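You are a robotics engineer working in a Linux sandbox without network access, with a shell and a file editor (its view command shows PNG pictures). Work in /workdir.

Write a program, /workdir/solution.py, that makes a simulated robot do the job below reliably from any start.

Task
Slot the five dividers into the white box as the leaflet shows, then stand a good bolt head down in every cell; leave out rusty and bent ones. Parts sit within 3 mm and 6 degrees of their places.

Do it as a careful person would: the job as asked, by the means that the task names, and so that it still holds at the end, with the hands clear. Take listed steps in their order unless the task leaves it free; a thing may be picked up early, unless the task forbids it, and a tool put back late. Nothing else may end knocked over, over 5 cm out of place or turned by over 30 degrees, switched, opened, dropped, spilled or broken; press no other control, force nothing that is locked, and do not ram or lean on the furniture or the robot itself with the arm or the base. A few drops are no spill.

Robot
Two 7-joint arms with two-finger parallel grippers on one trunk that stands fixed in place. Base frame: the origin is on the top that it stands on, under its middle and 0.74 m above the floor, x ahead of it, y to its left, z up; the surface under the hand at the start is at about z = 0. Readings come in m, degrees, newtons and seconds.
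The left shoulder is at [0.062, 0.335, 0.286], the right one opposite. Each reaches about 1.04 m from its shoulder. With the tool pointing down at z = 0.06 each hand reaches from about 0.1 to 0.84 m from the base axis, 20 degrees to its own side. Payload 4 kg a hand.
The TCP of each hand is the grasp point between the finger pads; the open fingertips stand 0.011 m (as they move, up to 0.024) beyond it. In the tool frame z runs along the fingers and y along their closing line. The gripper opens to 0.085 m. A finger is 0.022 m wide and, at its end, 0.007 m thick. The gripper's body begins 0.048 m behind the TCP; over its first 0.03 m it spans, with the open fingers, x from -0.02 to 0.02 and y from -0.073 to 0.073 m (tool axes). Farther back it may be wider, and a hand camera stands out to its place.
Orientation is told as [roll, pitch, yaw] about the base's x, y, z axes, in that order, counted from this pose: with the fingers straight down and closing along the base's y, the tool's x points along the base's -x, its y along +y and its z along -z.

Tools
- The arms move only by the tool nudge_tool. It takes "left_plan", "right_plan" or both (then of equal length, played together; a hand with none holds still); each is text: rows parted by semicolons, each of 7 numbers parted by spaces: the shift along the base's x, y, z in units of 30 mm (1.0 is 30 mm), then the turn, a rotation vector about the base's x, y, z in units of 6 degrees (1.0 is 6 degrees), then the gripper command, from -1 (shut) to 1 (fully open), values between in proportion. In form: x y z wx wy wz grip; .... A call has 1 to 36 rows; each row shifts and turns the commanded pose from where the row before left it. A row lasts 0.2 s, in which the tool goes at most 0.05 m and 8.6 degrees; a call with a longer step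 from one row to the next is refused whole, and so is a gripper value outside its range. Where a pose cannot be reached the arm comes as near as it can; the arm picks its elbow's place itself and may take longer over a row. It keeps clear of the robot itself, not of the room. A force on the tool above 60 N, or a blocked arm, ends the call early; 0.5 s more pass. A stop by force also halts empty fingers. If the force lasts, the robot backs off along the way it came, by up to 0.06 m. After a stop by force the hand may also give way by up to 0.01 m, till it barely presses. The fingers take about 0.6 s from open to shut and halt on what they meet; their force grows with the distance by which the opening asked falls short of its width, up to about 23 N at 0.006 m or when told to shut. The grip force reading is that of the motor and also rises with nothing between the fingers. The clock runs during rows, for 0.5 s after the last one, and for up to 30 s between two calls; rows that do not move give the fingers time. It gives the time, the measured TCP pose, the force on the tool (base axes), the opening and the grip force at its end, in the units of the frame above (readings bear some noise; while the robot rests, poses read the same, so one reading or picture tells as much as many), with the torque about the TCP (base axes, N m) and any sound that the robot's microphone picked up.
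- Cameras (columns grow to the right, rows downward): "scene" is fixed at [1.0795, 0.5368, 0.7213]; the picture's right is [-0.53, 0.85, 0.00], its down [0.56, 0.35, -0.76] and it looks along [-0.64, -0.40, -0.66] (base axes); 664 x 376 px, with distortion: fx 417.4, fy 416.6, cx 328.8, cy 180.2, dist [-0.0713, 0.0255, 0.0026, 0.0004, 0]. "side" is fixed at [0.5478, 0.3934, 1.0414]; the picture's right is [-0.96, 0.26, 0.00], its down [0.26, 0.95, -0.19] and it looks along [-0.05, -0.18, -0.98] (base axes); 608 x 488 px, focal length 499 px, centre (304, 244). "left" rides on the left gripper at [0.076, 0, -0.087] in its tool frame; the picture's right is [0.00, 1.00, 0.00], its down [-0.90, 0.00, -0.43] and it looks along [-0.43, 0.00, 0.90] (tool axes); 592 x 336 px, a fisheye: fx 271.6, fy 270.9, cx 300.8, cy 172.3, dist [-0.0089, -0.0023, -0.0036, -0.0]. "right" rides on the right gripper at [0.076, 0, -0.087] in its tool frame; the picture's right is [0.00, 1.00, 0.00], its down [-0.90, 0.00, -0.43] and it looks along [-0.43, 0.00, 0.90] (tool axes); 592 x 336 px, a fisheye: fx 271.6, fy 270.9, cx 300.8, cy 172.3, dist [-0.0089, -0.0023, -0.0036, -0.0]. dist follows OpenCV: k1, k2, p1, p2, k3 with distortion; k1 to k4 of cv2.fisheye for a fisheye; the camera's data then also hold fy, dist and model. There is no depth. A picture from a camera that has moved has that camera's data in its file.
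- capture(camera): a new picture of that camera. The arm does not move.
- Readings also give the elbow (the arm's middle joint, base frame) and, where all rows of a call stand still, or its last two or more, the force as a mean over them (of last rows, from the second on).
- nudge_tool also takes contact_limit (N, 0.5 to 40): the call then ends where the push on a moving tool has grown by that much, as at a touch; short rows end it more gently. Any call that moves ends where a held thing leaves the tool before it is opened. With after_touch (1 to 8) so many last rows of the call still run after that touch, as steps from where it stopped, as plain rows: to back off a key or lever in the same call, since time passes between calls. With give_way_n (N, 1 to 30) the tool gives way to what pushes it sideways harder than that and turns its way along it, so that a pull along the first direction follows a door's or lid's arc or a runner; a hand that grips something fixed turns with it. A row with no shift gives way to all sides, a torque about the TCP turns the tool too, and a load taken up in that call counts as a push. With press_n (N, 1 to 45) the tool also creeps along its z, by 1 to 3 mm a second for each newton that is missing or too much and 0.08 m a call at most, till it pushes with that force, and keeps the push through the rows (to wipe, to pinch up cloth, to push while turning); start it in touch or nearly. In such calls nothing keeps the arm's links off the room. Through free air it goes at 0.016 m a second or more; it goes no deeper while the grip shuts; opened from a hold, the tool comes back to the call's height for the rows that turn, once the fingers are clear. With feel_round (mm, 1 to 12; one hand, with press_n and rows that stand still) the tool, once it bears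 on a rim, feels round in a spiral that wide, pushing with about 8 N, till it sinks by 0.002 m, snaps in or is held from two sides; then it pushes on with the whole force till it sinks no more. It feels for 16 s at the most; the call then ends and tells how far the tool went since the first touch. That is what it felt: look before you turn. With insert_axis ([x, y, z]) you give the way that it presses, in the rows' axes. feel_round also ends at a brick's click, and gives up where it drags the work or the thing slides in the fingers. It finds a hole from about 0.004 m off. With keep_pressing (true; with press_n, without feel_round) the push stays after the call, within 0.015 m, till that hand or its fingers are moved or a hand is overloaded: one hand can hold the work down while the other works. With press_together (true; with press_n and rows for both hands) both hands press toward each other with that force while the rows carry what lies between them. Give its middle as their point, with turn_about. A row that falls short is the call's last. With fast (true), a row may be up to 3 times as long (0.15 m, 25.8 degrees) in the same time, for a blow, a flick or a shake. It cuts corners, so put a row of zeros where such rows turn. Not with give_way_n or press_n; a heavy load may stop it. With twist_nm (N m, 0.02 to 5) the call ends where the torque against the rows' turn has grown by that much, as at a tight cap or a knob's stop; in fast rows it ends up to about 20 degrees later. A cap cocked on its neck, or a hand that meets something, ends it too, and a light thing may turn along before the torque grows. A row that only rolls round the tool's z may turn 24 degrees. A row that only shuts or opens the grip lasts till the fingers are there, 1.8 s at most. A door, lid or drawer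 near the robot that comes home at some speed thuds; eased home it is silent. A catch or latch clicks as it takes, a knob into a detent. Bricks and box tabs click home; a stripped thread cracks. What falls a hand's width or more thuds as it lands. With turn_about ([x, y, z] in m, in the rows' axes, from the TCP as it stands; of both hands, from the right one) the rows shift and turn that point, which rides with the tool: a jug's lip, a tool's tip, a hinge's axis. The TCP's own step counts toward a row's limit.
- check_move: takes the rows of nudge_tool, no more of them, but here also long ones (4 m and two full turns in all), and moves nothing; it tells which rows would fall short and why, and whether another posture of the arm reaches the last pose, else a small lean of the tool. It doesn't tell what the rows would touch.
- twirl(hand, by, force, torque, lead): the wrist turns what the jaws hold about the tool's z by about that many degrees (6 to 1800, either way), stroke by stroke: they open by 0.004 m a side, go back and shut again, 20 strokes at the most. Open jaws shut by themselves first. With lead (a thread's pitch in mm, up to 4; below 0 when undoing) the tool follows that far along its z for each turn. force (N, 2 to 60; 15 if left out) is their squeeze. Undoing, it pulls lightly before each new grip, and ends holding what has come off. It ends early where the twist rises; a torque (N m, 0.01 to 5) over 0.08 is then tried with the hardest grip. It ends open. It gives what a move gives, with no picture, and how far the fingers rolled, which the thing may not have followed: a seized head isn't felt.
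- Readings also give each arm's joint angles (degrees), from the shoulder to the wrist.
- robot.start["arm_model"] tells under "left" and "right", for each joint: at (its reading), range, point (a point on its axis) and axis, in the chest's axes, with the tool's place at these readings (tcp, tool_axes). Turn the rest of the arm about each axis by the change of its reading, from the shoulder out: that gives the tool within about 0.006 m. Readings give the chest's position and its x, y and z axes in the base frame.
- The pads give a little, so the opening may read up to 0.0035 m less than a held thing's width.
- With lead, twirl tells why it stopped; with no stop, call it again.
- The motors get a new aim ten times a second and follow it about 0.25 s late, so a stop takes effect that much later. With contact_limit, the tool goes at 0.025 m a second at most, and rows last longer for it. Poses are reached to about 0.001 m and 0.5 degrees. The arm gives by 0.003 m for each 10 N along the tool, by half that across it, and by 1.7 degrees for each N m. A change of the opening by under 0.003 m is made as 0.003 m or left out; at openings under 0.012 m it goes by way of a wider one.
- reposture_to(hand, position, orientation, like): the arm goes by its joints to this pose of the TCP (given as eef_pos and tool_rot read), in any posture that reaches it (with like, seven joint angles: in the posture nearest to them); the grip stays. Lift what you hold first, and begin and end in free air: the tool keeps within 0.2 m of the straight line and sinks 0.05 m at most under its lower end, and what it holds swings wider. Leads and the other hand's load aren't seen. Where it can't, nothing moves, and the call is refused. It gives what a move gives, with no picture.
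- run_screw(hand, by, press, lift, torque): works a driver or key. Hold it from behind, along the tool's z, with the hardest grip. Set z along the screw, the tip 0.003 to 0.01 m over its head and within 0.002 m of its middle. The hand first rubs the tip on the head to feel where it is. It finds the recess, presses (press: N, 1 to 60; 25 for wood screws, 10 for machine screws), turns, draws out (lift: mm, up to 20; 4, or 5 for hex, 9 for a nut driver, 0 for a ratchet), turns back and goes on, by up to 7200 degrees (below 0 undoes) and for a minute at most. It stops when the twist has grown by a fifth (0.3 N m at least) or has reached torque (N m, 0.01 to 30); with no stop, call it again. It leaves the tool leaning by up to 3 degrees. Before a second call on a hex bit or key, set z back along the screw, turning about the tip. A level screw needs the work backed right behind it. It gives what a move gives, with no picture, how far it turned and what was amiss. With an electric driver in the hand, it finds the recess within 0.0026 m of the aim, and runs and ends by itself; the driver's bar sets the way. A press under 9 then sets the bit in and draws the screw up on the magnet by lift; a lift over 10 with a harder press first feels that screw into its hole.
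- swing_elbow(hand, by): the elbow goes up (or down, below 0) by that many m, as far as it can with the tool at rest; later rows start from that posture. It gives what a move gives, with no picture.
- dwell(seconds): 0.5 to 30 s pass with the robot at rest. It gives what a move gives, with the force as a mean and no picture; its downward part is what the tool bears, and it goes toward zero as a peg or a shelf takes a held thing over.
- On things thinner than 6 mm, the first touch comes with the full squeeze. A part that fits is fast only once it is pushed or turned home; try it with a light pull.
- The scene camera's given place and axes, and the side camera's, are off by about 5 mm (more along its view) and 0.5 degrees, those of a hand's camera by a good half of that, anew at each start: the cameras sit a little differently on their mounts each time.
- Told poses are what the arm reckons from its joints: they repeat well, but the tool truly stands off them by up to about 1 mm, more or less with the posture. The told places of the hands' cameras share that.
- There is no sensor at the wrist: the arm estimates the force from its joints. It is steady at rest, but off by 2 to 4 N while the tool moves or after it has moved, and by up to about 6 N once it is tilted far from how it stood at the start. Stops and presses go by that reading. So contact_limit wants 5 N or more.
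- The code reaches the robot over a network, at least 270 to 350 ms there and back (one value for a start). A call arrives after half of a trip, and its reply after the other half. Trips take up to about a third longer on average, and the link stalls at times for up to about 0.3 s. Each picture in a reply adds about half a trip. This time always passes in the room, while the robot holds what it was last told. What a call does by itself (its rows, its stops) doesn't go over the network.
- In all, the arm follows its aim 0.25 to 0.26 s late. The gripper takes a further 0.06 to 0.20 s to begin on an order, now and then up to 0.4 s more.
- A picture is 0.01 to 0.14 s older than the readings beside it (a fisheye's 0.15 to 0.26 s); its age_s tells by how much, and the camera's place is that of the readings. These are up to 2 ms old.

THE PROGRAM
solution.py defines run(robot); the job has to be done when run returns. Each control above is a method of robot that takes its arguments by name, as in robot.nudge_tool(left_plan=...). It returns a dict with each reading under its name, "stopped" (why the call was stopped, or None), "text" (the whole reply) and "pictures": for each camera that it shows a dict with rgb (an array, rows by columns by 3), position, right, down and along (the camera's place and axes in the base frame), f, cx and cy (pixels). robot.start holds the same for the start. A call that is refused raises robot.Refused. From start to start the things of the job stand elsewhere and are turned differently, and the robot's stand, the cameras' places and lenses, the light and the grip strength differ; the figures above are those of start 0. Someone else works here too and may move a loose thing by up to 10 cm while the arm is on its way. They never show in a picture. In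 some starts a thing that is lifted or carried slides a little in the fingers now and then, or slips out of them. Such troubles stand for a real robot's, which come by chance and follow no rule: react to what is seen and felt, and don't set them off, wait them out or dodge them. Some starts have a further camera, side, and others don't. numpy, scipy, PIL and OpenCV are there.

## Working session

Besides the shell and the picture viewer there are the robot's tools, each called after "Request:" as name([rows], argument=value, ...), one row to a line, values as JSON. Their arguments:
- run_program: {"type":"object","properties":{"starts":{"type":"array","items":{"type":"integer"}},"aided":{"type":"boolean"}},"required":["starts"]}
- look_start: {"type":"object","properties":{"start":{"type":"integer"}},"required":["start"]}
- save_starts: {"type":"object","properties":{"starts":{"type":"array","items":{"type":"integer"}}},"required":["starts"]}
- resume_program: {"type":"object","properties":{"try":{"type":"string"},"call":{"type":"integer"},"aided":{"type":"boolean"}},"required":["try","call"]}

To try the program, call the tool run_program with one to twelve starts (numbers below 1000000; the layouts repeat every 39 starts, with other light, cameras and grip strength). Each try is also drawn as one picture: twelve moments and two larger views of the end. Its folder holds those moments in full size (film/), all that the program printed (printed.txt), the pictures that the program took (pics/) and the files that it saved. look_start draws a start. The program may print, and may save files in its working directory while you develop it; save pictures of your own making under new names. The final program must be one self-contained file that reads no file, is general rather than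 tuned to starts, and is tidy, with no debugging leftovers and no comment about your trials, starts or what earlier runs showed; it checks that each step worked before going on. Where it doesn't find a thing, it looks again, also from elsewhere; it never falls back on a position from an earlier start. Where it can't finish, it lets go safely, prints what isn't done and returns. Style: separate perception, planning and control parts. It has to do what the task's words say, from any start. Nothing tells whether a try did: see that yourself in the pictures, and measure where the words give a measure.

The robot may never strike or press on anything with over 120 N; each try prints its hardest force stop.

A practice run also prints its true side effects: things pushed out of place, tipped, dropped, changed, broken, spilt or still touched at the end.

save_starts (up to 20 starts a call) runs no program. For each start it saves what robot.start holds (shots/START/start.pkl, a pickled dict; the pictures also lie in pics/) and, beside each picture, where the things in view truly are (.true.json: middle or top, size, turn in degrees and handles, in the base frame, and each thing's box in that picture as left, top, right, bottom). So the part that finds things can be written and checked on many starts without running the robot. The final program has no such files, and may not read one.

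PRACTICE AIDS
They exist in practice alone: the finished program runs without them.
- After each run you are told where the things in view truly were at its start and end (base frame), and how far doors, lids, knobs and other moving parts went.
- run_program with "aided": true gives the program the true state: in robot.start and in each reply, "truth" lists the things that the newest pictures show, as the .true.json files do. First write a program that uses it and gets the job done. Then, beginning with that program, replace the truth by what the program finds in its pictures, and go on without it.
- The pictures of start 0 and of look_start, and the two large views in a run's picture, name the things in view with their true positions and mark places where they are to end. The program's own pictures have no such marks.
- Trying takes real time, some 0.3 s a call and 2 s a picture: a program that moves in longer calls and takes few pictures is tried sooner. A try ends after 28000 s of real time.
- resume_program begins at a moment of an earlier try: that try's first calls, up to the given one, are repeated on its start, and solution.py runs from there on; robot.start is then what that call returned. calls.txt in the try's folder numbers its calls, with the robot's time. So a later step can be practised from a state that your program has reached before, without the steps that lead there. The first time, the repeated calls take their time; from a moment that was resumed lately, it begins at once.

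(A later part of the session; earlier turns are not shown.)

```bash
cd /workdir; cat src/p3a_parts.py src/p3b_stray.py src/p4a_plan.py
```

```text
def fit_rack(views, guess, reaches=(16, 10, 5, 2)):
    def shape(values, view):
        return plate_shape(RACK_HALF, RACK_Z, values, view)
    return fit_shape(views, shape, guess, (0.01, 0.01, 0.1), reaches)


POCKET_EDGES = joined([circle(x, y, TRAY_Z, POCKET_RADIUS, 1, "log warm", 12) for x, y in POCKETS])


def fit_tray(views, guess, reaches=(16, 10, 5)):
    def shape(values, view):
        return plate_shape(TRAY_HALF, TRAY_Z, values, view) + [everywhere(POCKET_EDGES.at(level(values)))]

    rough = fit_shape(views, lambda values, view: shape(values, view)[:2], guess, (0.01, 0.01, 0.1), reaches)
    return fit_shape(views, shape, rough.values, (0.003, 0.003, 0.03), (3, 2))


# ======================================================================================
# Perception: dividers
# ======================================================================================

def top_spans(kind):
    """The stretches of a divider's light top edge; the long one's is broken by its slots."""
    end = DIVIDER_LENGTH[kind] / 2 - CHAMFER[0]
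    slots = np.array([-CELL_PITCH, 0.0, CELL_PITCH] if kind == "long" else [])
    return list(zip([-end, *slots + SLOT_MOUTH], [*slots - SLOT_MOUTH, end]))


def top_edges(kind):
    half = DIVIDER_THICKNESS / 2
    return joined([line((a + 0.003, s * half, 0), (b - 0.003, s * half, 0), (0, -s, 0), "log warm", 0.004)
                   for a, b in top_spans(kind) for s in (-1, 1)])


TOP_EDGES = {kind: top_edges(kind) for kind in DIVIDER_LENGTH}


def fit_divider_line(views, slot):
    """The frame `slot`, shifted sideways and turned onto a divider's top edge in the pictures."""
    def shape(values, view):
        return [everywhere(TOP_EDGES["short"].at(slot @ level((0.0, *values))))]
    return slot @ level((0.0, *fit_shape(views, shape, (0, 0), (0.003, 0.02), (4, 2)).values))


def ridge_profile(views, frame, xs):
    """Whether a light, thin top edge shows at each x along a frame's x axis: above 0 if so, 0 if it is hidden."""
    total, count = 0.0, 1e-6
    for view in views:
        left, middle, right = (frame.points(np.c_[xs, np.full((len(xs), 2), (y, 0))]) for y in (-0.003, 0, 0.003))
        light = [view.sample(view.channels["log warm"], view.project(p)) for p in (left, middle, right)]
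        ridge = np.mean([np.tanh(np.maximum(light[1] - light[k], 0) / 25) for k in (0, 2)], 0) - 0.35
        total, count = total + ridge * view.sees(middle), count + view.sees(middle)
    return total / count


SHIFTS = np.linspace(-0.03, 0.03, 121)


def divider_merits(views, frame, kind):
    """For each of SHIFTS along a frame's x axis, how much of a divider's top edge shows there, in metres."""
    step = 0.0005
    xs = np.arange(-0.11, 0.11, step)
    covered = np.any([(xs > a + SHIFTS[:, None]) & (xs < b + SHIFTS[:, None]) for a, b in top_spans(kind)], 0)
    return step * covered @ ridge_profile(views, frame, xs)


def find_racked_dividers(views, rack):
    found = []
    for y in RACK_PITCH * np.arange(-2, 3):
        frame = fit_divider_line(views, level(rack) @ level((0, y, 0), PLATE_Z + DIVIDER_HEIGHT))
        merit, shift, kind = max((merit, shift, kind) for kind in DIVIDER_LENGTH
                                 for merit, shift in zip(divider_merits(views, frame, kind), SHIFTS))
        if merit > 0.02:
            found.append(Part(kind, frame @ level((shift, 0, 0))))
    return found


def find_racked_divider(view, divider):
    """A close look along a divider in the rack; None if it isn't there."""
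    frame = fit_divider_line([view], divider.frame)
    merits = divider_merits([view], frame, divider.kind)
    return Part(divider.kind, frame) if np.interp(0, SHIFTS, merits) > max(0.02, 0.75 * merits.max()) else None


def find_seated_divider(view, goal):
    """The divider in the grooves of `goal`, however high or askew it sits there, or None.
    The camera has to look at its face."""
    def frame(values):
        return goal.frame @ Frame(values[..., :1] * UP, rotation("y", values[..., 1]))

    def shape(values, view):
        return [everywhere(TOP_EDGES[goal.kind].at(frame(values)))]

    guesses = combinations(np.arange(0, 0.05, 0.001), deg(np.arange(-20, 20.1, 1.0)))
    guesses = guesses[np.abs(np.sin(guesses[:, 1])) * DIVIDER_LENGTH[goal.kind] / 2 <= guesses[:, 0] + 0.002]
    guess = best_guess(view, shape, guesses, penalty=0.1 * (guesses[:, 0] > 0.002))
    fit = fit_shape([view], shape, guess, (0.003, 0.03), (2, 2))
    return Part(goal.kind, frame(fit.values)) if fit.share > 0.45 else None


# ======================================================================================
# Perception: bolts
# ======================================================================================

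HEAD_EDGES = rectangle(HEAD_HALF, HEAD_HEIGHT - BOLT_LENGTH, -1, "steel", 0.0015, 0.001)
TIP_EDGES = circle(0, 0, 0, TIP_RADIUS, -1, "blue", 24)


def bolt_shape(frame, view):
    """The head's top face, the shank's two flanks and the far rim of the tip, as the camera sees them."""
    eye = frame.inverse().points(view.position[None])
    toward = eye * [1, 1, 0] / np.linalg.norm(eye[..., :2], axis=-1, keepdims=True)
    side = np.cross(UP, toward)
    head, sight = HEAD_EDGES.points, eye - HEAD_EDGES.points
    nearest = -(head * sight)[..., :2].sum(-1) / ((sight[..., :2] ** 2).sum(-1) + 1e-12)
    passing = head + np.clip(nearest, 0, -head[:, 2] / sight[..., 2])[..., None] * sight
    in_sight = np.linalg.norm(passing[..., :2], axis=-1) > SHANK_RADIUS + 0.001
    sign, depth = combinations((-1, 1), np.arange(0.004, 0.046, 0.003)).T[..., None]
    flanks = Edges(sign * SHANK_RADIUS * side - depth * UP, UP[None], -sign * side, "steel")
    angle = np.linspace(-1, 1, 9)[:, None]
    radial = np.sin(angle) * side - np.cos(angle) * toward
    tip = Edges(TIP_RADIUS * radial, np.cross(UP, radial), -radial, "steel")
    return [(HEAD_EDGES.at(frame), in_sight), everywhere(flanks.at(frame)), everywhere(tip.at(frame))]


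def standing_frame(place, values):
    """A bolt's frame; the values are its tip's x and y in the frame `place`, its yaw, and its lean about x and y."""
    axes = rotation("x", values[..., 3]) @ rotation("y", values[..., 4]) @ rotation("z", values[..., 2])
    return place @ Frame(values[..., :3] * [1, 1, 0], axes)


def find_pocketed_bolt(view, bolt, others):
    """A close look at a bolt in the tray, among the `others` that may stand in the way; None if it isn't there."""
    def distance(part):
        return np.linalg.norm((part.top - view.position)[:2])

    def shape(values, view):
        return bolt_shape(standing_frame(bolt.frame, values), view)

    ring = circle(0, 0, 0, SHANK_RADIUS, 1, "steel", 8).points
    shank = np.vstack([ring, ring + (HEAD_HEIGHT - BOLT_LENGTH) * UP])
    nearer = [other.frame.points(shank) for other in others if distance(other) < distance(bolt) - 0.005]
    clear = view.clear & ~view.silhouette(nearer, 1)
    shifts = np.linspace(-0.003, 0.003, 7)
    guess = best_guess(view, shape, combinations(shifts, shifts, deg(np.arange(-90, 90, 6)), [0], [0]), clear)
    fit = fit_shape([view], shape, guess, (0.003, 0.003, 0.15, 0.007, 0.007), (3, 2, 2), [clear])
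    found = Part("bolt", bolt.frame @ level(fit.values[:3]))
    return found if fit.shares[0] > 0.5 and fit.share > 0.5 else None


def find_seated_bolt(view, goal):
    """The bolt in the cell of `goal`, upright or leaning on a wall, or None. The camera has to look
    nearly straight down into the cell, where the tip is bright and the head lies in the shade."""
    def tip_shape(values, view):
        return [everywhere(TIP_EDGES.at(goal.frame @ level(values)))]

    def head_shape(values, view):
        edges, in_sight = bolt_shape(standing_frame(goal.frame, values), view)[0]
        return [(replace(edges, channel="log blue"), in_sight)]

    shifts = np.arange(-0.016, 0.0161, 0.0007)
    guess = best_guess(view, tip_shape, combinations(shifts, shifts, [0]))
    x, y, _ = fit_shape([view], tip_shape, guess, (0.002, 0.002, 1e-6), (3, 2)).values
    red, _, blue = view.colours(goal.frame.points(0.6 * TIP_EDGES.points + [x, y, 0])).T
    if np.mean((blue > 60) & (blue > 0.75 * red)) < 0.8:
        return None
    leans = deg([0, *range(-22, -11), *range(12, 23)])
    leans = leans[(np.abs(y + BOLT_LENGTH * np.sin(leans)) < CELL_HALF - HEAD_HALF[1] + 0.002) | (leans == 0)]
    guesses = combinations([x], [y], deg(np.arange(-90, 90, 4)), leans, [0])
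    guesses = (guesses[:, None] + combinations([0], [0], [0], deg([-1, 0, 1]), deg([-1, 0, 1]))).reshape(-1, 5)
    guess = best_guess(view, head_shape, guesses, penalty=0.25 * (np.abs(guesses[:, 3]) > deg(6)))
    fit = fit_shape([view], head_shape, guess, (1e-6, 1e-6, 0.15, 0.03, 0.03), (3, 2, 2))
    frame = standing_frame(goal.frame, fit.values)
    if abs(fit.values[3]) < deg(6):
        frame = Frame(frame.points(-0.045 * UP) + 0.045 * UP, rotation("z", frame.yaw))
    return Part("bolt", frame)


def judge_bolt(views, bolt):
    """The bolt at this place as it really stands, and whether it is a good one. A rusty one shows
    no steel outline, and a bent one shows it best with its tip off to one side."""
    x, y = combinations(*[np.linspace(-0.014, 0.014, 29)] * 2).T
    frames = standing_frame(bolt.frame, np.c_[x, y, 0 * x, -y / BOLT_LENGTH, x / BOLT_LENGTH])
    merits = np.mean([edge_strength(view, edges).mean(-1) for view in views
                      for edges, _ in bolt_shape(frames, view)[1:] + [everywhere(TIP_EDGES.at(frames))]], 0)
    straight, best = merits[np.hypot(x, y) < 0.0045].max(), merits.max()
    if straight - (best - straight) > 0.5:
        return bolt, True
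    return (Part("bolt", frames[merits.argmax()]) if best > 0.5 else bolt), False


def pocket_places(tray):
    """A bolt as it would stand in each pocket."""
    return [Part("bolt", level(tray) @ level((x, y, 0), PLATE_Z + BOLT_LENGTH)) for x, y in POCKETS]


def views_of_tip(views, bolt):
    around = bolt.frame.points(combinations((-0.012, 0.012), (-0.012, 0.012), (0,)))
    return [view for view in views if view.sees(around).all()]


def find_twist(view, grasp):
    """How far a bolt has turned about its own axis between the fingers since it was gripped as `grasp`.
    It may also have slid along the tool's x and z and swung about the closing line."""
    near_side = np.sign(grasp.inverse().points(CAMERA_AT)[1])
    x, y = HEAD_HALF
    foot = line((0.001 - x, near_side * y, -BOLT_LENGTH), (x - 0.001, near_side * y, -BOLT_LENGTH),
                (0, -near_side, 0), "steel", 0.0015)

    def shape(slide, view):
        swing = Frame(PINCH_AT + slide[..., :3], rotation("y", slide[..., 3])) @ Frame(-PINCH_AT, np.eye(3))
        frame = view.tool @ swing @ grasp @ Frame(np.zeros(3), rotation("z", slide[..., 4]))
        head, _, tip = bolt_shape(frame, view)
        return [head, everywhere(foot.at(frame)), tip]

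    clear = np.ones_like(view.clear)
    guesses = combinations(np.arange(-0.004, 0.0041, 0.001), [0], [0, 0.003, 0.005, 0.007, 0.009, 0.011],
                           deg([0, -3, 3, -5, 5, -7, 7, -9, 9, -11, 11]), deg(np.arange(-24, 25, 4)))
    unlikely = np.abs(guesses) @ [20, 0, 8, 0.5, 0.05] + 0.2 * (guesses[:, 3] != 0) + 0.04 * (guesses[:, 2] > 0.002)
    guess = best_guess(view, shape, guesses, clear, unlikely)
    return fit_shape([view], shape, guess, (0.001, 0.0005, 0.0001, deg(0.05), deg(6)), (2, 2), [clear]).values[4]


# ======================================================================================
# Perception: a part that has fallen and lies anyhow
# ======================================================================================

def stencil(kind):
    """Points just inside a part and points just outside it, counted from its middle."""
    if kind == "bolt":
        def rings(radius, heights, count=6):
            return np.vstack([circle(0, 0, z, radius, 1, "", count).points for z in heights])

        x, y, foot = *HEAD_HALF, -BOLT_LENGTH
        inside = [rings(SHANK_RADIUS - 0.0012, np.linspace(-0.002, foot + 0.012, 9)),
                  combinations([1e-3 - x, 4e-3 - x, x - 4e-3, x - 1e-3], [1e-3 - y, y - 1e-3], foot + np.r_[1, 4, 7] / 1e3)]
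        outside = [rings(SHANK_RADIUS + 0.002, np.linspace(-0.002, foot + 0.012, 9)), rings(0.003, [0.002]),
                   combinations([-x - 0.002, x + 0.002], [-y / 2, y / 2], [foot + 0.004]),
                   combinations([2e-3 - x, 0, x - 2e-3], [-y / 2, y / 2], [foot - 0.002]),
                   combinations([2e-3 - x, x - 2e-3], [-y - 0.002, y + 0.002], foot + np.r_[2, 6] / 1e3)]
    else:
        def border(grown):
            half = (DIVIDER_LENGTH[kind] / 2 + grown, DIVIDER_HEIGHT / 2 + grown)
            points = rectangle(half, 0.0, 1, "", 0.008, 0.005).points[:, [0, 2, 1]]
            return points[np.abs(points[:, :1] - SLOTS[kind]).min(1) > 0.004] - DIVIDER_HEIGHT / 2 * UP

        slots = np.linspace(0.003, 0.021, 4) * (1 if kind == "long" else -1)
        inside = [border(-0.0015), border(-0.008), combinations(SLOTS[kind], [0], -slots - DIVIDER_HEIGHT / 2)]
        outside = [border(0.0015), combinations(SLOTS[kind], [0], slots - DIVIDER_HEIGHT / 2)]
    return [np.vstack(points) + HEIGHT[kind] / 2 * UP for points in (inside, outside)]


def likeness(view, kind, scene):
    """For each pixel, how much it looks like a part of this kind (-1..1). It is 0 where the pixel can't tell: at
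    upright things, which hide a part or look like one, and for a divider on the table, which has the same colour."""
    red, green, blue = np.moveaxis(cv2.GaussianBlur(view.rgb, (0, 0), 0.6), 2, 0)
    if kind == "bolt":
        steel = blue - 0.55 * red
        halfway = np.maximum(cv2.dilate(steel, np.ones((5, 5))) / 2, 24)
        votes = np.clip(np.minimum(steel - halfway, 1.2 * red + 10 - blue) / 12, -1, 1)
    else:
        votes = np.clip(np.minimum((green - 115) / 15, (green - blue - 25) / 8), -1, 1)
        on_plates = view.silhouette([block.outline for block in scene.plates])
        votes = np.minimum(votes, cv2.erode(on_plates.astype(np.uint8), np.ones((5, 5))))
    return votes * (view.clear & ~view.silhouette([block.outline for block in scene.upright], 2))


def find_stray(views, kind, scene, centre, half, step):
    """The pose, in a square round `centre`, in which a part fits all the views best, and how well it does.
    The views vote on a grid of points in space; random poses are then bred on those votes."""
    low = np.r_[centre[:2] - half, -0.006]
    axes = [np.arange(start, end, step) for start, end in zip(low, np.r_[centre[:2] + half, 0.135])]
    grid = combinations(*axes)
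    votes = np.mean([view.sample(likeness(view, kind, scene), view.project(grid)) for view in views], 0)
    volume = np.where(scene.room(grid) < -0.002, np.minimum(votes, 0) - 0.3, votes).reshape([len(a) for a in axes])
    inside, outside = stencil(kind)

    def merits(frames):
        inner, outer = (map_coordinates(volume, np.moveaxis(frames.points(points) - low, -1, 0) / step, order=1)
                        for points in (inside, outside))
        return inner.mean(-1) - 0.5 * outer.mean(-1)

    random = np.random.default_rng(0)
    weights = np.maximum(volume.ravel(), 0) ** 4 + 1e-12
    frames = Frame(grid[random.choice(len(grid), 30000, p=weights / weights.sum())],
                   Rotation.random(30000, random).as_matrix())
    flips = Rotation.from_rotvec(np.pi * np.vstack([np.zeros((9, 3)), np.eye(3)])).as_matrix()
    for size, parents in zip(np.geomspace(1, 0.03, 16), np.geomspace(1000, 10, 16).astype(int)):
        best = np.argsort(-merits(frames))[:parents]
        change = random.normal(size=(6000, 6)) * size * (np.arange(6000)[:, None] >= parents)
        turns = Rotation.from_rotvec(change[:, 3:] * [0.3, 0.3, 0.5]).as_matrix()
        turns[parents:] = turns[parents:] @ random.choice(flips, 6000 - parents)
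        frames = frames[np.resize(best, 6000)] @ Frame(0.008 * change[:, :3], turns)
    final = merits(frames)
    return Part(kind, frames[final.argmax()] @ level((0, 0, 0), HEIGHT[kind] / 2)), float(final.max())


# ======================================================================================
# Planning
# ======================================================================================

HIGH_Z = 0.38
CARRY_Z = {"long": 0.085, "short": 0.085, "bolt": 0.102}
UPPER_ARM = 0.421
FOREARM = 0.314
WRIST_TO_TCP = 0.31
WRIST_RANGE = (0.262, 0.714)
PITCHES = deg([0, 5, -5, 10, -10, 15, -15, 20, -20, 25, -25, 30, -30])
CHANGE_OF_ARMS = deg(4)
FLIPS = [level((0, 0, 0)), level((0, 0, np.pi))]


def raised(pose, height):
    return pose + [0, 0, height, 0, 0, 0]


def backed(pose, distance):
    """The pose drawn back along the fingers."""
    return np.r_[tool_frame(pose).points(-distance * UP), pose[3:]]


def glide(start, end, step):
    """Poses, one a row, that lead from start to end and ease in and out."""
    change = end - start
    rows = max(np.linalg.norm(change[:3]) / step, np.abs(change[3:]).sum() / deg(8))
    weights = np.ones(max(1, int(np.ceil(rows - 0.01))))
    if rows > 1.5:
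        weights = np.r_[0.5, weights[1:], 0.5]
    return [start + share * change for share in np.cumsum(weights) / weights.sum()]


def grasp_for(kind, pitch):
    """A part's frame in the tool's when it is held by its top, the hand leaning by `pitch` about its closing
    line. The fingers close on a divider's faces, and on a bolt's shank in line with its head."""
    hand = rotation("z", np.pi / 2 if kind == "bolt" else 0.0) @ rotation("y", pitch) @ TOOL_DOWN
    return Frame(PINCH_AT, np.eye(3)) @ Frame(-GRIP_DEPTH / 2 * UP, hand).inverse()


def holding_pose(part, grasp, near_yaw):
    """The pose of a hand that holds a part as `grasp`; of the two ways round, the one near `near_yaw`."""
    poses = [pose_of(part.frame @ flip @ grasp.inverse(), near_yaw) for flip in FLIPS]
    return min(poses, key=lambda pose: abs(pose[5] - near_yaw))


def carry_lift(part):
    """How far a part has to rise to pass over everything in the row."""
    return max(CARRY_Z[part.kind] - (part.top[2] - HEIGHT[part.kind]), 0.02)


def misfit(part, goal):
    """How far a part is from its goal: the distance of its middle, and the angle."""
    relative = goal.frame.inverse() @ part.frame
    relative = relative @ level((0, 0, wrap(relative.yaw, np.pi) - relative.yaw))
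    middle = -HEIGHT[part.kind] / 2 * UP
    return np.linalg.norm(relative.points(middle) - middle), Rotation.from_matrix(relative.axes).magnitude()


class Reach:
    """Where an arm can hold its hand with the fingers pointing more or less down."""

    def __init__(self, shoulder):
        self.shoulder = shoulder

    def bearing(self, point):
        return np.arctan2(point[1] - self.shoulder[1], point[0] - self.shoulder[0])

    def easy_yaw(self, point, yaw=None):
        """The yaw with the wrist in the middle of its range, or the one in line with `yaw` nearest to it."""
        middle = self.bearing(point) - np.pi
        return middle if yaw is None else middle + wrap(yaw - middle, np.pi)

    def margin(self, pose):
        distance = np.linalg.norm(tool_frame(pose).points(-WRIST_TO_TCP * UP) - self.shoulder)
        return min(distance - WRIST_RANGE[0], WRIST_RANGE[1] - distance)

    def allows(self, pose):
        """Whether the arm reaches a pose, however it leans, with its three wrist joints well inside their ranges."""
        if self.margin(pose) < 0:
            return False
        tool = tool_frame(pose)
        wrist = tool.points(-WRIST_TO_TCP * UP)
        span = np.linalg.norm(wrist - self.shoulder)
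        dip = (np.arccos((FOREARM ** 2 + span ** 2 - UPPER_ARM ** 2) / (2 * FOREARM * span))
               - np.arcsin((wrist - self.shoulder)[2] / span))
        forearm, elbow_hinge, _ = (rotation("z", self.bearing(wrist)) @ rotation("y", dip)).T
        hinge = np.cross(forearm, tool.axes[:, 2])
        hinge /= np.linalg.norm(hinge) + 1e-9
        angles = np.arccos(np.clip([hinge @ elbow_hinge, forearm @ tool.axes[:, 2], -hinge @ tool.axes[:, 1]], -1, 1))
        return angles[0] < deg(100) and deg(15) < angles[1] < deg(110) and angles[2] < deg(165)

    def pose_for(self, tool):
        return pose_of(tool, self.easy_yaw(tool.origin))

    def nearest(self, pose):
        """The pose, shifted toward or away from the shoulder as far as it takes to reach it."""
        outward = np.r_[rotation("z", self.bearing(pose))[:, 0], 0, 0, 0]
        shifts = sorted(np.arange(-0.5, 0.3, 0.005), key=abs)
        return next((pose + s * outward for s in shifts if self.margin(pose + s * outward) >= 0), pose)

    def rest(self):
        point = self.shoulder + [0.32, 0.06 * np.sign(self.shoulder[1]), 0.0]
        return np.array([point[0], point[1], HIGH_Z, 0, 0, self.easy_yaw(point)])

    def hold(self, part, grasp):
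        """The pose that holds a part where it is, and by what margin the arm reaches it and can lift from it."""
        easy = self.easy_yaw(part.top)
        poses = [holding_pose(part, grasp, easy + turn) for turn in deg([0, -35, 35])]
        margins = [min(self.margin(pose), self.margin(raised(pose, carry_lift(part)))) for pose in poses]
        best = np.argmax(np.minimum(margins, 0))
        return poses[best], margins[best]

    def best_grasp(self, *parts):
        """The most upright grasp with which the arm reaches a part in all the given places, and its cost."""
        options = []
        for pitch in PITCHES:
            grasp = grasp_for(parts[0].kind, pitch)
            shortfall = -min(self.hold(part, grasp)[1] for part in parts)
            if shortfall <= 0:
                return grasp, abs(pitch)
            options.append((grasp, 1 + 100 * shortfall + abs(pitch)))
        return min(options, key=lambda option: option[1])


def viewpoint(point, yaw, height, slant=deg(16)):
    """The pose whose camera sees a point from `height` above it, `slant` off the vertical."""
    pose = np.array([0, 0, 0, 0, 0, yaw], float)
    camera = point + height * (UP - np.tan(slant) * rotation("z", yaw)[:, 0])
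    pose[:3] = camera - tool_frame(pose).points(CAMERA_AT)
    return pose


def plan_transfer(reaches, at_work, parts, goals):
    """Which arm (by its reach) should bring which part to which goal next, and with what grasp.
    An arm first takes what is easy for it and hard for the other one."""
    options = []
    for reach, other in (reaches, reaches[::-1]):
        def hardship(part):
            return reach.best_grasp(part)[1], other.hold(part, grasp_for(part.kind, 0.0))[1]

        part, goal = min(parts, key=hardship), min(goals, key=hardship)
        grasp, cost = reach.best_grasp(part, goal)
        options.append((cost + CHANGE_OF_ARMS * (reach is not at_work), reach, part, goal, grasp))
    return min(options, key=lambda option: option[0])[1:]
```

```bash
cd /workdir; cat src/p4b_rescue.py src/p5_arm.py
```

```text
# ======================================================================================
# Planning: picking up a part that has fallen
# ======================================================================================

MOST_LEAN = deg(55)
MEETING_Z = 0.17
APPROACH = 0.05
FINGER_PLAY = 0.012
TAKER_OPENING = 0.034


@cache
def hand_points(opening):
    """Points all over a hand, its camera and its wrist, in the tool frame."""
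    camera = combinations((0.04, 0.1), (-0.035, 0.035), (-0.125, -0.072))
    wrist = np.vstack([circle(0, 0, z, 0.048, 1, "", 6).points for z in (-0.075, -0.05 - WRIST_TO_TCP)])
    share = np.linspace(0, 1, 9)[:, None, None, None]
    points = np.vstack([(share * body[:, None] + (1 - share) * body).reshape(-1, 3)
                        for body in hand_bodies(opening) + [camera, wrist]])
    return points[np.unique(np.round(points / 0.004), axis=0, return_index=True)[1]]


def swept(tool, opening):
    """The hand's points on its way in to a frame, and the room that each needs; only the fingertips may touch."""
    points = hand_points(opening)
    needed = np.minimum(0.1 * (fingertip_reach(opening) - points[:, 2]) - 0.0015, 0.008)
    return np.vstack([tool.points(points - back * UP) for back in np.linspace(0, APPROACH, 3)]), np.tile(needed, 3)


def is_free(scene, pose, *openings):
    sweeps = (swept(tool_frame(pose), opening) for opening in openings)
    return all((scene.room(points) >= needed).all() for points, needed in sweeps)


def pinches(kind):
    """Ways to pinch a part: a point in its frame, the closing line, and the width there."""
    if kind == "bolt":
        lines = rotation("z", deg(np.arange(0, 360, 10)))
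        return [(-depth * UP, axes, THICKNESS[kind]) for depth in (0.02, 0.036, 0.048, 0.064) for axes in lines]
    end, middle = DIVIDER_LENGTH[kind] / 2 - 0.012, -DIVIDER_HEIGHT / 2
    faces = combinations((-end, 0, end), [0], middle + np.array([-0.017, 0.017]))
    return ([(point, rotation("z", turn), THICKNESS[kind]) for point in faces for turn in (0, np.pi)]
            + [(point, rotation("x", turn), DIVIDER_HEIGHT) for turn in (-np.pi / 2, np.pi / 2)
               for point in combinations((0.006 - end, 0, end - 0.006), [0], [middle])])


def picks(reaches, tool, width, stray, scene):
    """(reach, pose, width) for each arm that gets to a fallen part with the tool at this frame, and can lift it."""
    if -tool.axes[2, 2] > np.cos(MOST_LEAN):
        for reach in reaches:
            pose = reach.pose_for(tool)
            way = [pose, backed(pose, APPROACH), raised(pose, MEETING_Z - stray.middle[2])]
            if all(map(reach.allows, way)) and is_free(scene, pose, width, width + FINGER_PLAY):
                yield reach, pose, width


def pick_options(stray, scene, reaches):
    """All the `picks` for a fallen part, the surest first."""
    pitches = rotation("y", deg(np.arange(-180, 180, 10))) @ TOOL_DOWN
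    options = []
    for point, closing, width in pinches(stray.kind):
        point = stray.frame.points(point)
        for axes in stray.frame.axes @ closing @ pitches:
            lean, slope = np.arccos(min(-axes[2, 2], 1)), abs(axes[2, 1])
            for depth in (0.0075, 0.0045, 0.0015) if width == DIVIDER_HEIGHT else (0.0075, 0.0045):
                if lean < MOST_LEAN:
                    cost = lean + slope - 40 * depth + 10 * np.linalg.norm(point - stray.middle)
                    options.append((cost, Frame(point - (fingertip_reach(width) - depth) * axes[:, 2], axes), width))
    for _, tool, width in sorted(options, key=lambda option: option[0]):
        if stray.blocks[-1].distance(tool.points(hand_points(width))).min() > -0.001:
            yield from picks(reaches, tool, width, stray, scene)


def meeting_poses(kind, scene, giver, held, taker, grasp):
    """Poses in which one hand, holding a part as `held`, offers it and the other takes it as `grasp`; or None.
    The hands lean away from each other, over the part's holder if they can."""
    backs = [-frame.axes[2] for frame in (held, grasp)]
    up, apart = (v / (np.linalg.norm(v) + 1e-9) for v in (backs[0] + backs[1], backs[0] - backs[1]))
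    if backs[0] @ up < np.cos(MOST_LEAN):
        return None
    holder, box = scene.places[HOLDER[kind]], scene.places["box"]
    offered = Frame(np.zeros(3), np.array([apart, np.cross(up, apart), up])) @ level((0, 0, 0), HEIGHT[kind] / 2)
    for share, turn in combinations((0, 0.4, 0.8), deg([0, 25, -25, 50, -50, 75, -75])):
        x, y, _ = holder + share * (box - holder)
        part = level((x, y, np.sign(giver.shoulder[1]) * np.pi / 2 + turn), MEETING_Z) @ offered
        hands = [(reach, reach.pose_for(part @ frame.inverse())) for reach, frame in ((giver, held), (taker, grasp))]
        if all(reach.allows(pose) and reach.allows(backed(pose, APPROACH)) and is_free(scene, pose, TAKER_OPENING)
               for reach, pose in hands):
            return [pose for _, pose in hands]
    return None


def hands_apart(held, width, grasp):
    """Whether a second hand can come in to hold a part as `grasp` while the first holds it as `held`."""
    first, second = (swept(frame.inverse(), opening)[0]
                     for frame, opening in ((held, width + FINGER_PLAY), (grasp, TAKER_OPENING)))
    return np.isinf(KDTree(first).query(second, distance_upper_bound=0.009)[0]).all()


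@dataclass
class Rescue:
    """One arm grips a fallen part at `pick`, where it is `width` wide. The part ends up held as `grasp`: at once,
    or in the other hand after the two have met at the `meeting` poses. Without a grasp it can only be lifted."""
    reach: Reach
    pick: np.ndarray
    width: float
    grasp: Frame = None
    meeting: list = None


def plan_rescue(stray, scene, reaches, goal):
    """The best Rescue for a fallen part that belongs at `goal`, or None if no hand gets to it."""
    shifts = [0.0] if stray.kind == "bolt" else [0.0, 0.018, -0.018]
    grasps = [grasp_for(stray.kind, pitch) @ level((shift, 0, 0)) for shift in shifts for pitch in PITCHES]
    fitting = {reach: [grasp @ flip for grasp in grasps if reach.hold(goal, grasp)[1] >= 0 for flip in FLIPS]
               for reach in reaches}
    for reach in reaches:
        for grasp in fitting[reach]:
            for pick in picks([reach], stray.frame @ grasp.inverse(), THICKNESS[stray.kind], stray, scene):
                return Rescue(*pick, grasp)
    lift_only = None
    for giver, pick, width in islice(pick_options(stray, scene, reaches), 60):
        lift_only = lift_only or Rescue(giver, pick, width)
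        held, taker = tool_frame(pick).inverse() @ stray.frame, reaches[giver is reaches[0]]
        for grasp in fitting[taker]:
            meeting = hands_apart(held, width, grasp) and meeting_poses(stray.kind, scene, giver, held, taker, grasp)
            if meeting:
                return Rescue(giver, pick, width, grasp, meeting)
    return lift_only


def free_spot(scene, name):
    """The point on top of the rack or the tray that is farthest from everything that stands there."""
    points = level(scene.places[name], TRAY_Z).points(combinations(*[np.linspace(-0.05, 0.05, 11)] * 2, [0]))
    return points[np.argmax(np.min([block.distance(points) for block in scene.upright], 0))]


# ======================================================================================
# Control: one arm
# ======================================================================================

class Trouble(Exception):
    """A step did not work."""


class Arm:
    """Moves one hand through poses (x, y, z, roll, pitch, yaw) and takes its pictures."""

    def __init__(self, robot, name):
        self.robot, self.name = robot, name
        model = robot.start["arm_model"][name]
        self.reach = Reach(np.add(robot.start["chest position"], model["point"][1]))
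        self.sense = np.sign(model["axis"][0][2])
        self.reading = robot.start
        self.aim = self.pose
        self.opening = FULL_OPENING
        self.calibration = None

    @property
    def pose(self):
        return np.r_[self.reading[self.name + "_eef_pos"], deg(self.reading[self.name + "_tool_rot"])]

    @property
    def width(self):
        return self.reading[self.name + "_grip_width"]

    @property
    def holds_something(self):
        return self.opening == 0 and self.width > 0.0012

    def holds(self, width):
        return self.opening == 0 and abs(self.width - width) < 0.0016 + 0.04 * width

    def view_of(self, picture):
        return View(picture, self.calibration, tool_frame(self.pose), self.width)

    def look(self):
        return self.view_of(self.robot.capture(camera=self.name)["pictures"][self.name])

    def _row(self, start, end):
        spin = Rotation.from_matrix(tool_frame(end).axes @ tool_frame(start).axes.T).as_rotvec(degrees=True)
        numbers = [*(end[:3] - start[:3]) / 0.03, *spin / 6, 2 * self.opening / FULL_OPENING - 1]
        return " ".join(f"{n:.4f}" for n in numbers)

    def _send(self, rows, **options):
        for first in range(0, len(rows), 36):
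            plan = {self.name + "_plan": ";".join(rows[first:first + 36])}
            self.reading = self.robot.nudge_tool(**plan, **options)
            if self.reading["stopped"]:
                break
        return self.reading["stopped"]

    def _rebase(self):
        """Take the measured pose as the one that the next rows start from."""
        self.aim = self.aim - self.miss(self.aim)

    def miss(self, target):
        difference = target - self.pose
        return np.r_[difference[:3], wrap(difference[3:])]

    def move(self, *targets, step=0.04, rest=1, opening=None, **options):
        """Go through the targets. Gives why the arm stopped early, or None."""
        if opening is not None:
            self.opening = opening
        poses = [self.aim]
        for target in targets:
            poses += glide(poses[-1], np.array(target, float), step)
        poses += [poses[-1]] * rest
        stopped = self._send([self._row(a, b) for a, b in zip(poses, poses[1:])], **options)
        self.aim = poses[-1]
        miss = self.miss(self.aim)
        if stopped or np.linalg.norm(miss[:3]) > 0.004 or np.abs(miss[3:]).max() > deg(2):
            self.aim = min(poses, key=lambda pose: np.linalg.norm(self.miss(pose) * [1, 1, 1, 0.1, 0.1, 0.1]))
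            self._rebase()
        return stopped

    def go(self, *targets, **options):
        """A move through free air, which nothing should stop."""
        stopped = self.move(*targets, **options)
        if stopped:
            raise Trouble(stopped)

    def feel(self, target):
        """Go slowly toward the target until something is in the way. Gives the distance that is left."""
        way = (target - self.aim)[:3]
        self.move(target, step=0.01, contact_limit=10)
        return self.miss(target)[:3] @ way / np.linalg.norm(way)

    def settle(self):
        """Take out what friction leaves between the aim and the measured pose."""
        for _ in range(3):
            miss = self.miss(self.aim)
            if np.linalg.norm(miss[:2]) < 0.0006 and np.abs(miss[3:]).max() < deg(0.45):
                return
            stopped = self._send([self._row(self.aim - 0.7 * miss, self.aim), self._row(self.aim, self.aim)])
            if stopped:
                self._rebase()
                raise Trouble(stopped)

    def grip(self, opening):
        self.opening = opening
        if self._send([self._row(self.aim, self.aim)] * 2):
            self._rebase()

    def pinch(self, pose, width):
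        """From close by, feel the way to the pose and shut the fingers on something this wide."""
        opening = self.opening
        self.settle()
        if self.feel(pose) > 0.003:
            raise Trouble("the fingers met something on their way to the part")
        self.grip(0)
        if not self.holds(width):
            self.grip(opening)
            raise Trouble("the fingers did not close on the part")

    def rise(self, z):
        """Straight up to the height z, if the hand is lower."""
        if self.aim[2] < z:
            self.move(raised(self.aim, z - self.aim[2]), step=0.02, rest=0)

    def park(self):
        self.move(self.reach.nearest(raised(self.aim, HIGH_Z - self.aim[2])), self.reach.rest())

    def withdraw(self):
        """Back along the fingers, and on to the resting pose."""
        self.move(backed(self.aim, 2 * APPROACH), step=0.02, rest=0)
        self.move(self.reach.rest())

    def unfold(self):
        """Go to the resting pose with the elbow up and the wrist in the middle of its range."""
        self.rise(HIGH_Z)
        rest = self.reach.rest()
        like = [self.sense * np.degrees(self.reach.bearing(rest)), 10, 0, 85, 0, 85, 0]
        self.reading = self.robot.reposture_to(hand=self.name, position=rest[:3].tolist(),
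                                               orientation=np.degrees(wrap(rest[3:])).tolist(), like=like)
        self.aim = rest
        self._rebase()
```

```bash
cd /workdir; cat src/p6_job.py
```

```text
# ======================================================================================
# Control: looking round the workplace
# ======================================================================================

WORKTOP = ((0.5, 0.0), (0.4, 0.45))
FITS = {"box": fit_box, "rack": fit_rack, "tray": fit_tray}
LEAST_SHARES = {"box": (0.6, 0.6), "rack": (0.5, 0.35), "tray": (0.5, 0.18)}
LEAST_MERIT = (0.2, 0.35)
SURVEY_HEIGHT = {"box": 0.2, "rack": 0.19, "tray": 0.25}
CLEAR_Z = 0.135


class Workplace:
    """Knows where the box, the rack and the tray stand. One arm at a time works over them."""

    def __init__(self, robot):
        self.robot = robot
        self.arms = [Arm(robot, name) for name in ("left", "right")]
        self.reaches = [arm.reach for arm in self.arms]
        self.arm = None
        self.places = {}
        self.measured = set()
        self.rejects = None
        self.searches = 0

    def arm_with(self, reach):
        return self.arms[self.reaches.index(reach)]

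    @property
    def other_arm(self):
        return self.arms[self.arm is self.arms[0]]

    def middle(self, name):
        return np.r_[self.places[name][:2], RIM_Z]

    def get_ready(self):
        pictures = self.robot.start["pictures"]
        views = [View(pictures["scene"])] + [arm.view_of(pictures[arm.name]) for arm in self.arms]
        for name in ("box", "tray", "rack"):
            self.places[name] = find_roughly(name, views, *WORKTOP, 0.003, list(self.places.values()))[0]
        for arm in self.arms:
            arm.unfold()

    def use(self, arm):
        if arm is not self.arm:
            if self.arm:
                self.arm.park()
            self.arm, box = arm, self.middle("box")
            arm.go(arm.reach.nearest(np.r_[box[:2], HIGH_Z, 0, 0, arm.reach.easy_yaw(box)]), rest=0)
        if arm.calibration is None:
            self.calibrate()

    def use_best(self, poses_for):
        """Go on with the arm that best reaches the poses `poses_for(arm)`."""
        def shortfall(arm):
            return max(0, *(-arm.reach.margin(pose) for pose in poses_for(arm))) + 0.015 * (arm is not self.arm)
        self.use(min(self.arms, key=shortfall))

    def look_from(self, pose):
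        opening = 0.0 if self.arm.holds_something else FULL_OPENING
        self.arm.go(self.arm.reach.nearest(pose), rest=2, opening=opening)
        return self.arm.look()

    def viewpoints(self, arm, point, yaw, height):
        """Two viewpoints, a quarter turn apart."""
        yaws = [arm.reach.easy_yaw(point, yaw + turn) for turn in (0, np.pi / 2)]
        return [viewpoint(point, y, height, deg(18)) for y in sorted(yaws, key=lambda y: abs(y - arm.aim[5]))]

    def look_round(self, point, yaw, height):
        return [self.look_from(pose) for pose in self.viewpoints(self.arm, point, yaw, height)]

    def search(self, name):
        """Look for a thing all over the worktop again, with the fixed camera and from high above."""
        print(f"Looking again for the {name}.")
        last = self.places[name]
        views = self.look_round(self.middle(name), last[2], 0.4)
        views.append(View(self.robot.capture(camera="scene")["pictures"]["scene"]))
        place = find_roughly(name, views, *WORKTOP, 0.003, [self.places[n] for n in self.measured - {name}])[0]
        self.places[name] = np.r_[place[:2], last[2] + wrap(place[2] - last[2], np.pi)]

    def accept(self, name, fit):
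        if np.less((fit.share, fit.weakest), LEAST_SHARES[name]).any():
            return False
        self.places[name] = fit.values[:3]
        self.measured.add(name)
        return True

    def calibrate(self):
        for _ in range(3):
            box = self.middle("box")
            views = [self.look_from(viewpoint(box, self.arm.reach.easy_yaw(box) + deg(turn), height))
                     for turn, height in ((-110, 0.18), (-40, 0.25), (40, 0.16), (110, 0.2))]
            fit, calibration = calibrate_camera(views, self.places["box"])
            if self.accept("box", fit):
                self.arm.calibration = calibration
                return
            self.search("box")
        raise Trouble("the box is not to be found")

    def measure(self, name):
        """Find a thing's exact place, wherever it has gone. Gives the views that show it."""
        for _ in range(3):
            views = self.look_round(self.middle(name), self.places[name][2], SURVEY_HEIGHT[name])
            if self.accept(name, FITS[name](views, self.places[name])):
                return views
            self.search(name)
        raise Trouble(f"the {name} is not to be found")

    def look_at_box(self, pose):
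        """A picture from `pose()`, which follows the box, that shows the box where it is thought to be."""
        for _ in range(3):
            self.arm.go(self.arm.reach.nearest(pose()), rest=2)
            view = self.arm.look()
            if self.accept("box", fit_box([view], self.places["box"], (6, 3, 2))):
                return view
            self.measure("box")
        raise Trouble("the box does not stay where it is")

    def survey(self, holder):
        """The dividers in the rack, or the good bolts in the tray."""
        self.use_best(lambda arm: self.viewpoints(arm, self.middle(holder), self.places[holder][2], 0.2))
        views = self.measure(holder)
        if holder == "rack":
            return find_racked_dividers(views, self.places["rack"])
        verdicts = []
        for bolt in pocket_places(self.places["tray"]):
            if len(views_of_tip(views, bolt)) < 2:
                views += self.look_round(bolt.top, bolt.frame.yaw + np.pi / 4, 0.2)
            seen = views_of_tip(views, bolt)
            verdicts.append(judge_bolt(seen, bolt) if seen else (bolt, False))
        if self.rejects is None:
            self.rejects = [bolt for bolt, good in verdicts if not good]
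        return [bolt for bolt, good in verdicts if good]

    def look_all_round(self, point, height):
        """Four views of a point from above the row, each time from somewhat other sides."""
        def poses_for(arm):
            easy = arm.reach.easy_yaw(target)
            turns = np.clip(np.sort(wrap(box.yaw + sides - easy)), -deg(160), deg(160))
            return [viewpoint(target, easy + turn, height, deg(33)) for turn in turns]

        box = level(self.places["box"])
        target = box.points(np.clip(box.inverse().points(point), (-1, -0.08, RIM_Z), (1, 0.08, RIM_Z)))
        sides = deg([45, 135, 225, 315]) + deg(20) * np.sin(self.searches)
        self.searches += 1
        self.use_best(poses_for)
        return [self.look_from(pose) for pose in poses_for(self.arm)]

    def find_fallen(self, kind, scene, name):
        """A part that lies loose on or near the rack, the box or the tray, or None."""
        point = self.middle(name)
        for height, half, step, least in zip((0.25, 0.18), (0.2, 0.09), (0.003, 0.0015), LEAST_MERIT):
            stray, merit = find_stray(self.look_all_round(point, height), kind, scene, point, half, step)
            if merit < least:
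                return None
            point = stray.middle
        return stray

    def inspect(self, seat):
        """The part that is in a seat, or None if it shows neither from the one side nor from the other."""
        def pose():
            goal = seat.goal(self.places["box"])
            yaw = self.arm.reach.easy_yaw(goal.top, goal.frame.yaw + np.pi / 2)
            yaw += turn * np.sign(self.arm.reach.easy_yaw(goal.top) - yaw)
            return viewpoint(goal.top, yaw, *((0.14, deg(8)) if seat.kind == "bolt" else (0.16, deg(26))))

        find = find_seated_bolt if seat.kind == "bolt" else find_seated_divider
        for turn in (0.0, np.pi / 2 if seat.kind == "bolt" else np.pi / 6):
            part = find(self.look_at_box(pose), seat.goal(self.places["box"]))
            if part:
                return part
        return None


# ======================================================================================
# Control: the job
# ======================================================================================

GRIP_OPENING = {"long": 0.025, "short": 0.025, "bolt": 0.03}
RELEASE_OPENING = {"long": 0.014, "short": 0.014, "bolt": 0.022}
WELL_SEATED = (0.0022, deg(4))
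LONGEST_SLIDE = 0.013
MOST_TRIES = 3
MOST_FAILURES = 8


class Job:
    """`filled` are the seats seen to be right; `doubtful` ones have to be looked at before anything else.
    `way_back` are two poses, one over the other, that lead to where the part in hand can be set down."""

    def __init__(self, robot):
        self.work = Workplace(robot)
        self.stock = {}
        self.tried = []
        self.filled = set()
        self.doubtful = []
        self.searched = False
        self.way_back = None

    @property
    def arm(self):
        return self.work.arm

    def goal(self, seat):
        return seat.goal(self.work.places["box"])

    def do(self):
        self.work.get_ready()
        for kind in ("long", "short", "bolt"):
            self.fill_all([seat for seat in DIVIDER_SEATS + BOLT_SEATS if seat.kind == kind])

    def fill_all(self, seats):
        failures = 0
        while empty := [seat for seat in seats if seat not in self.filled]:
            try:
                if self.doubtful:
                    self.check(self.doubtful[0])
                    self.doubtful.pop(0)
                else:
                    self.fill_next(empty)
            except Trouble as trouble:
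                print("Trouble:", trouble)
                failures += 1
                if failures == MOST_FAILURES:
                    raise
                self.stock.clear()
                self.searched = False
                self.let_go()
            if any(seat in self.filled for seat in empty):
                failures = 0

    def parts(self, kind):
        """The parts of a kind that stand in their holder, but for those that could not be taken from it."""
        def usable():
            return [part for part in self.stock.get(HOLDER[kind], []) if part.kind == kind
                    and sum(np.linalg.norm(part.top - top) < 0.01 for top in self.tried) < MOST_TRIES]

        if not usable():
            self.stock[HOLDER[kind]] = self.work.survey(HOLDER[kind])
        return usable()

    def fill_next(self, seats):
        kind = seats[0].kind
        parts = self.parts(kind)
        if len(parts) < len(seats) and not (parts and self.searched):
            self.searched = True
            if not self.recover(seats, can_wait=kind == "bolt" and bool(parts)):
                self.doubtful += seats
                if not parts:
                    raise Trouble(f"no part is left for the {seats[0]}")
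            return
        goals = {self.goal(seat): seat for seat in seats}
        reach, part, goal, grasp = plan_transfer(self.work.reaches, self.arm.reach, parts, list(goals))
        self.work.use(self.work.arm_with(reach))
        self.stock[HOLDER[kind]].remove(part)
        self.tried.append(part.top)
        self.take(self.approach(part, grasp), grasp)
        self.put(goals[goal], grasp)

    def check(self, seat):
        """Look at a seat, and set its part again while that sits badly."""
        self.filled.discard(seat)
        for _ in range(4):
            part = self.work.inspect(seat)
            if part is None:
                return
            if np.less_equal(misfit(part, self.goal(seat)), WELL_SEATED).all():
                self.filled.add(seat)
                return
            print(f"The {seat} sits badly; setting it again.")
            grasp = self.arm.reach.best_grasp(part)[0]
            self.arm.go(raised(self.arm.reach.hold(part, grasp)[0], 0.04), opening=RELEASE_OPENING[seat.kind])
            self.take(part, grasp)
            self.put(seat, grasp)
        raise Trouble(f"the {seat} does not stay in its place")

    def approach(self, part, grasp):
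        """Hover over a part in its holder and see where exactly it is."""
        pose = self.arm.reach.hold(part, grasp)[0]
        self.arm.go(raised(pose, 0.04 if part.kind == "bolt" else 0.075), rest=2, opening=GRIP_OPENING[part.kind])
        view = self.arm.look()
        if part.kind == "bolt":
            found = find_pocketed_bolt(view, part, self.stock["tray"])
        else:
            found = find_racked_divider(view, part)
        if not found:
            raise Trouble(f"a part is no longer where it was in the {HOLDER[part.kind]}")
        return found

    def take(self, part, grasp):
        pose = holding_pose(part, grasp, self.arm.aim[5])
        self.way_back = raised(pose, carry_lift(part)), raised(pose, -0.001)
        self.arm.go(raised(pose, 0.02))
        self.arm.pinch(pose, THICKNESS[part.kind])
        self.arm.go(raised(pose, 0.02), self.way_back[0], step=0.02, rest=0)

    def hover(self, seat, grasp):
        """The pose that holds a part over its seat."""
        return raised(self.arm.reach.hold(self.goal(seat), grasp)[0], carry_lift(self.goal(seat)))

    def put(self, seat, grasp):
        if seat not in self.doubtful:
            self.doubtful.append(seat)
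        for shift in (0.0, 0.0025, -0.0025):
            view = self.work.look_at_box(lambda: self.hover(seat, grasp))
            held = grasp @ level((0, 0, find_twist(view, grasp)) if seat.kind == "bolt" else (shift, 0, 0))
            if self.lower(seat.kind, holding_pose(self.goal(seat), held, self.arm.aim[5])) < LONGEST_SLIDE:
                self.arm.grip(RELEASE_OPENING[seat.kind])
                self.arm.rise(CLEAR_Z)
                return
            print(f"The {seat} caught on its way in.")
            self.arm.rise(self.hover(seat, grasp)[2])
        raise Trouble(f"the {seat} does not go in")

    def lower(self, kind, pose):
        """Bring the held part straight down until it stands on something. Gives the height that is left."""
        self.arm.go(raised(pose, HEIGHT[kind] + 0.009), step=0.02)
        self.arm.settle()
        left = self.arm.feel(raised(pose, -0.001))
        if not self.arm.holds(THICKNESS[kind]):
            raise Trouble("the part has left the fingers")
        return left

    def scene(self):
        bolts = self.stock.get("tray", pocket_places(self.work.places["tray"])) + (self.work.rejects or [])
        parts = self.stock.get("rack", []) + bolts + [self.goal(seat) for seat in self.filled]
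        return Scene(self.work.places, parts, [reach.shoulder for reach in self.work.reaches])

    def recover(self, seats, can_wait):
        """Look for a part that is missing and bring it to a seat. If it `can_wait` till its neighbours in the
        holder are out of the way, look only in the box, where it would be in the way itself."""
        kind, scene = seats[0].kind, self.scene()
        for name in ["box"] if can_wait else sorted(FITS, key=lambda name: name != HOLDER[kind]):
            stray = self.work.find_fallen(kind, scene, name)
            rescue = stray and plan_rescue(stray, scene, self.work.reaches, self.goal(seats[0]))
            if rescue:
                print(f"Picking up a fallen part near the {name}.")
                self.lift(stray, rescue, free_spot(scene, HOLDER[kind]))
                self.arm.go(raised(self.hover(seats[0], rescue.grasp), 0.05), rest=0)
                self.put(seats[0], rescue.grasp)
                return True
        return False

    def lift(self, stray, rescue, spot):
        """Get a fallen part into the grasp that was planned; if that fails, it is to be set down at `spot`."""
        arm = self.work.arm_with(rescue.reach)
        if rescue.meeting and None in [arm.calibration for arm in self.work.arms]:
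            self.work.use(next(arm for arm in self.work.arms if arm.calibration is None))
        self.work.use(arm)
        down = rescue.pick + np.r_[spot - stray.middle, 0, 0, 0]
        self.way_back = raised(down, MEETING_Z - spot[2]), down
        near = backed(rescue.pick, APPROACH)
        arm.go(raised(near, 0.09), near, backed(rescue.pick, 0.025), step=0.03, opening=rescue.width + FINGER_PLAY)
        arm.pinch(rescue.pick, rescue.width)
        arm.go(raised(rescue.pick, 0.02), raised(rescue.pick, MEETING_Z - stray.middle[2]), step=0.02, rest=0)
        if not rescue.grasp:
            raise Trouble("the fallen part cannot be turned upright from where it lay")
        if rescue.meeting:
            self.hand_over(stray.kind, rescue)
        upright = Part(stray.kind, level((*spot[:2], self.arm.reach.easy_yaw(spot)), RACK_Z + HEIGHT[stray.kind]))
        down = self.arm.reach.hold(upright, rescue.grasp)[0]
        self.way_back = raised(down, carry_lift(upright)), down

    def hand_over(self, kind, rescue):
        giver, taker = self.arm, self.work.other_arm
        offer, take = rescue.meeting
        giver.go(offer, step=0.03)
        try:
            taker.go(backed(take, 2.5 * APPROACH), backed(take, 0.025), step=0.03, opening=TAKER_OPENING)
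            taker.pinch(take, THICKNESS[kind])
        except Trouble:
            taker.withdraw()
            raise
        self.work.arm = taker
        giver.grip(rescue.width + FINGER_PLAY)
        giver.withdraw()

    def let_go(self):
        """Set down what the hand still holds, and lift the hand clear."""
        if self.arm.holds_something:
            above, down = self.way_back
            self.arm.rise(above[2])
            self.arm.move(above)
            self.arm.feel(down)
            self.arm.grip(min(self.arm.width + FINGER_PLAY, FULL_OPENING))
        self.arm.rise(CLEAR_Z)

    def finish(self):
        if self.arm:
            self.let_go()
            self.arm.park()
        for seat in DIVIDER_SEATS + BOLT_SEATS:
            if seat not in self.filled:
                print("Not done:", seat)
        if len(self.filled) == len(DIVIDER_SEATS + BOLT_SEATS):
            print("All five dividers and twelve bolts are in place.")


def run(robot):
    job = Job(robot)
    try:
        job.do()
    except (Trouble, robot.Refused) as trouble:
        print("Giving up:", trouble)
    job.finish()
```

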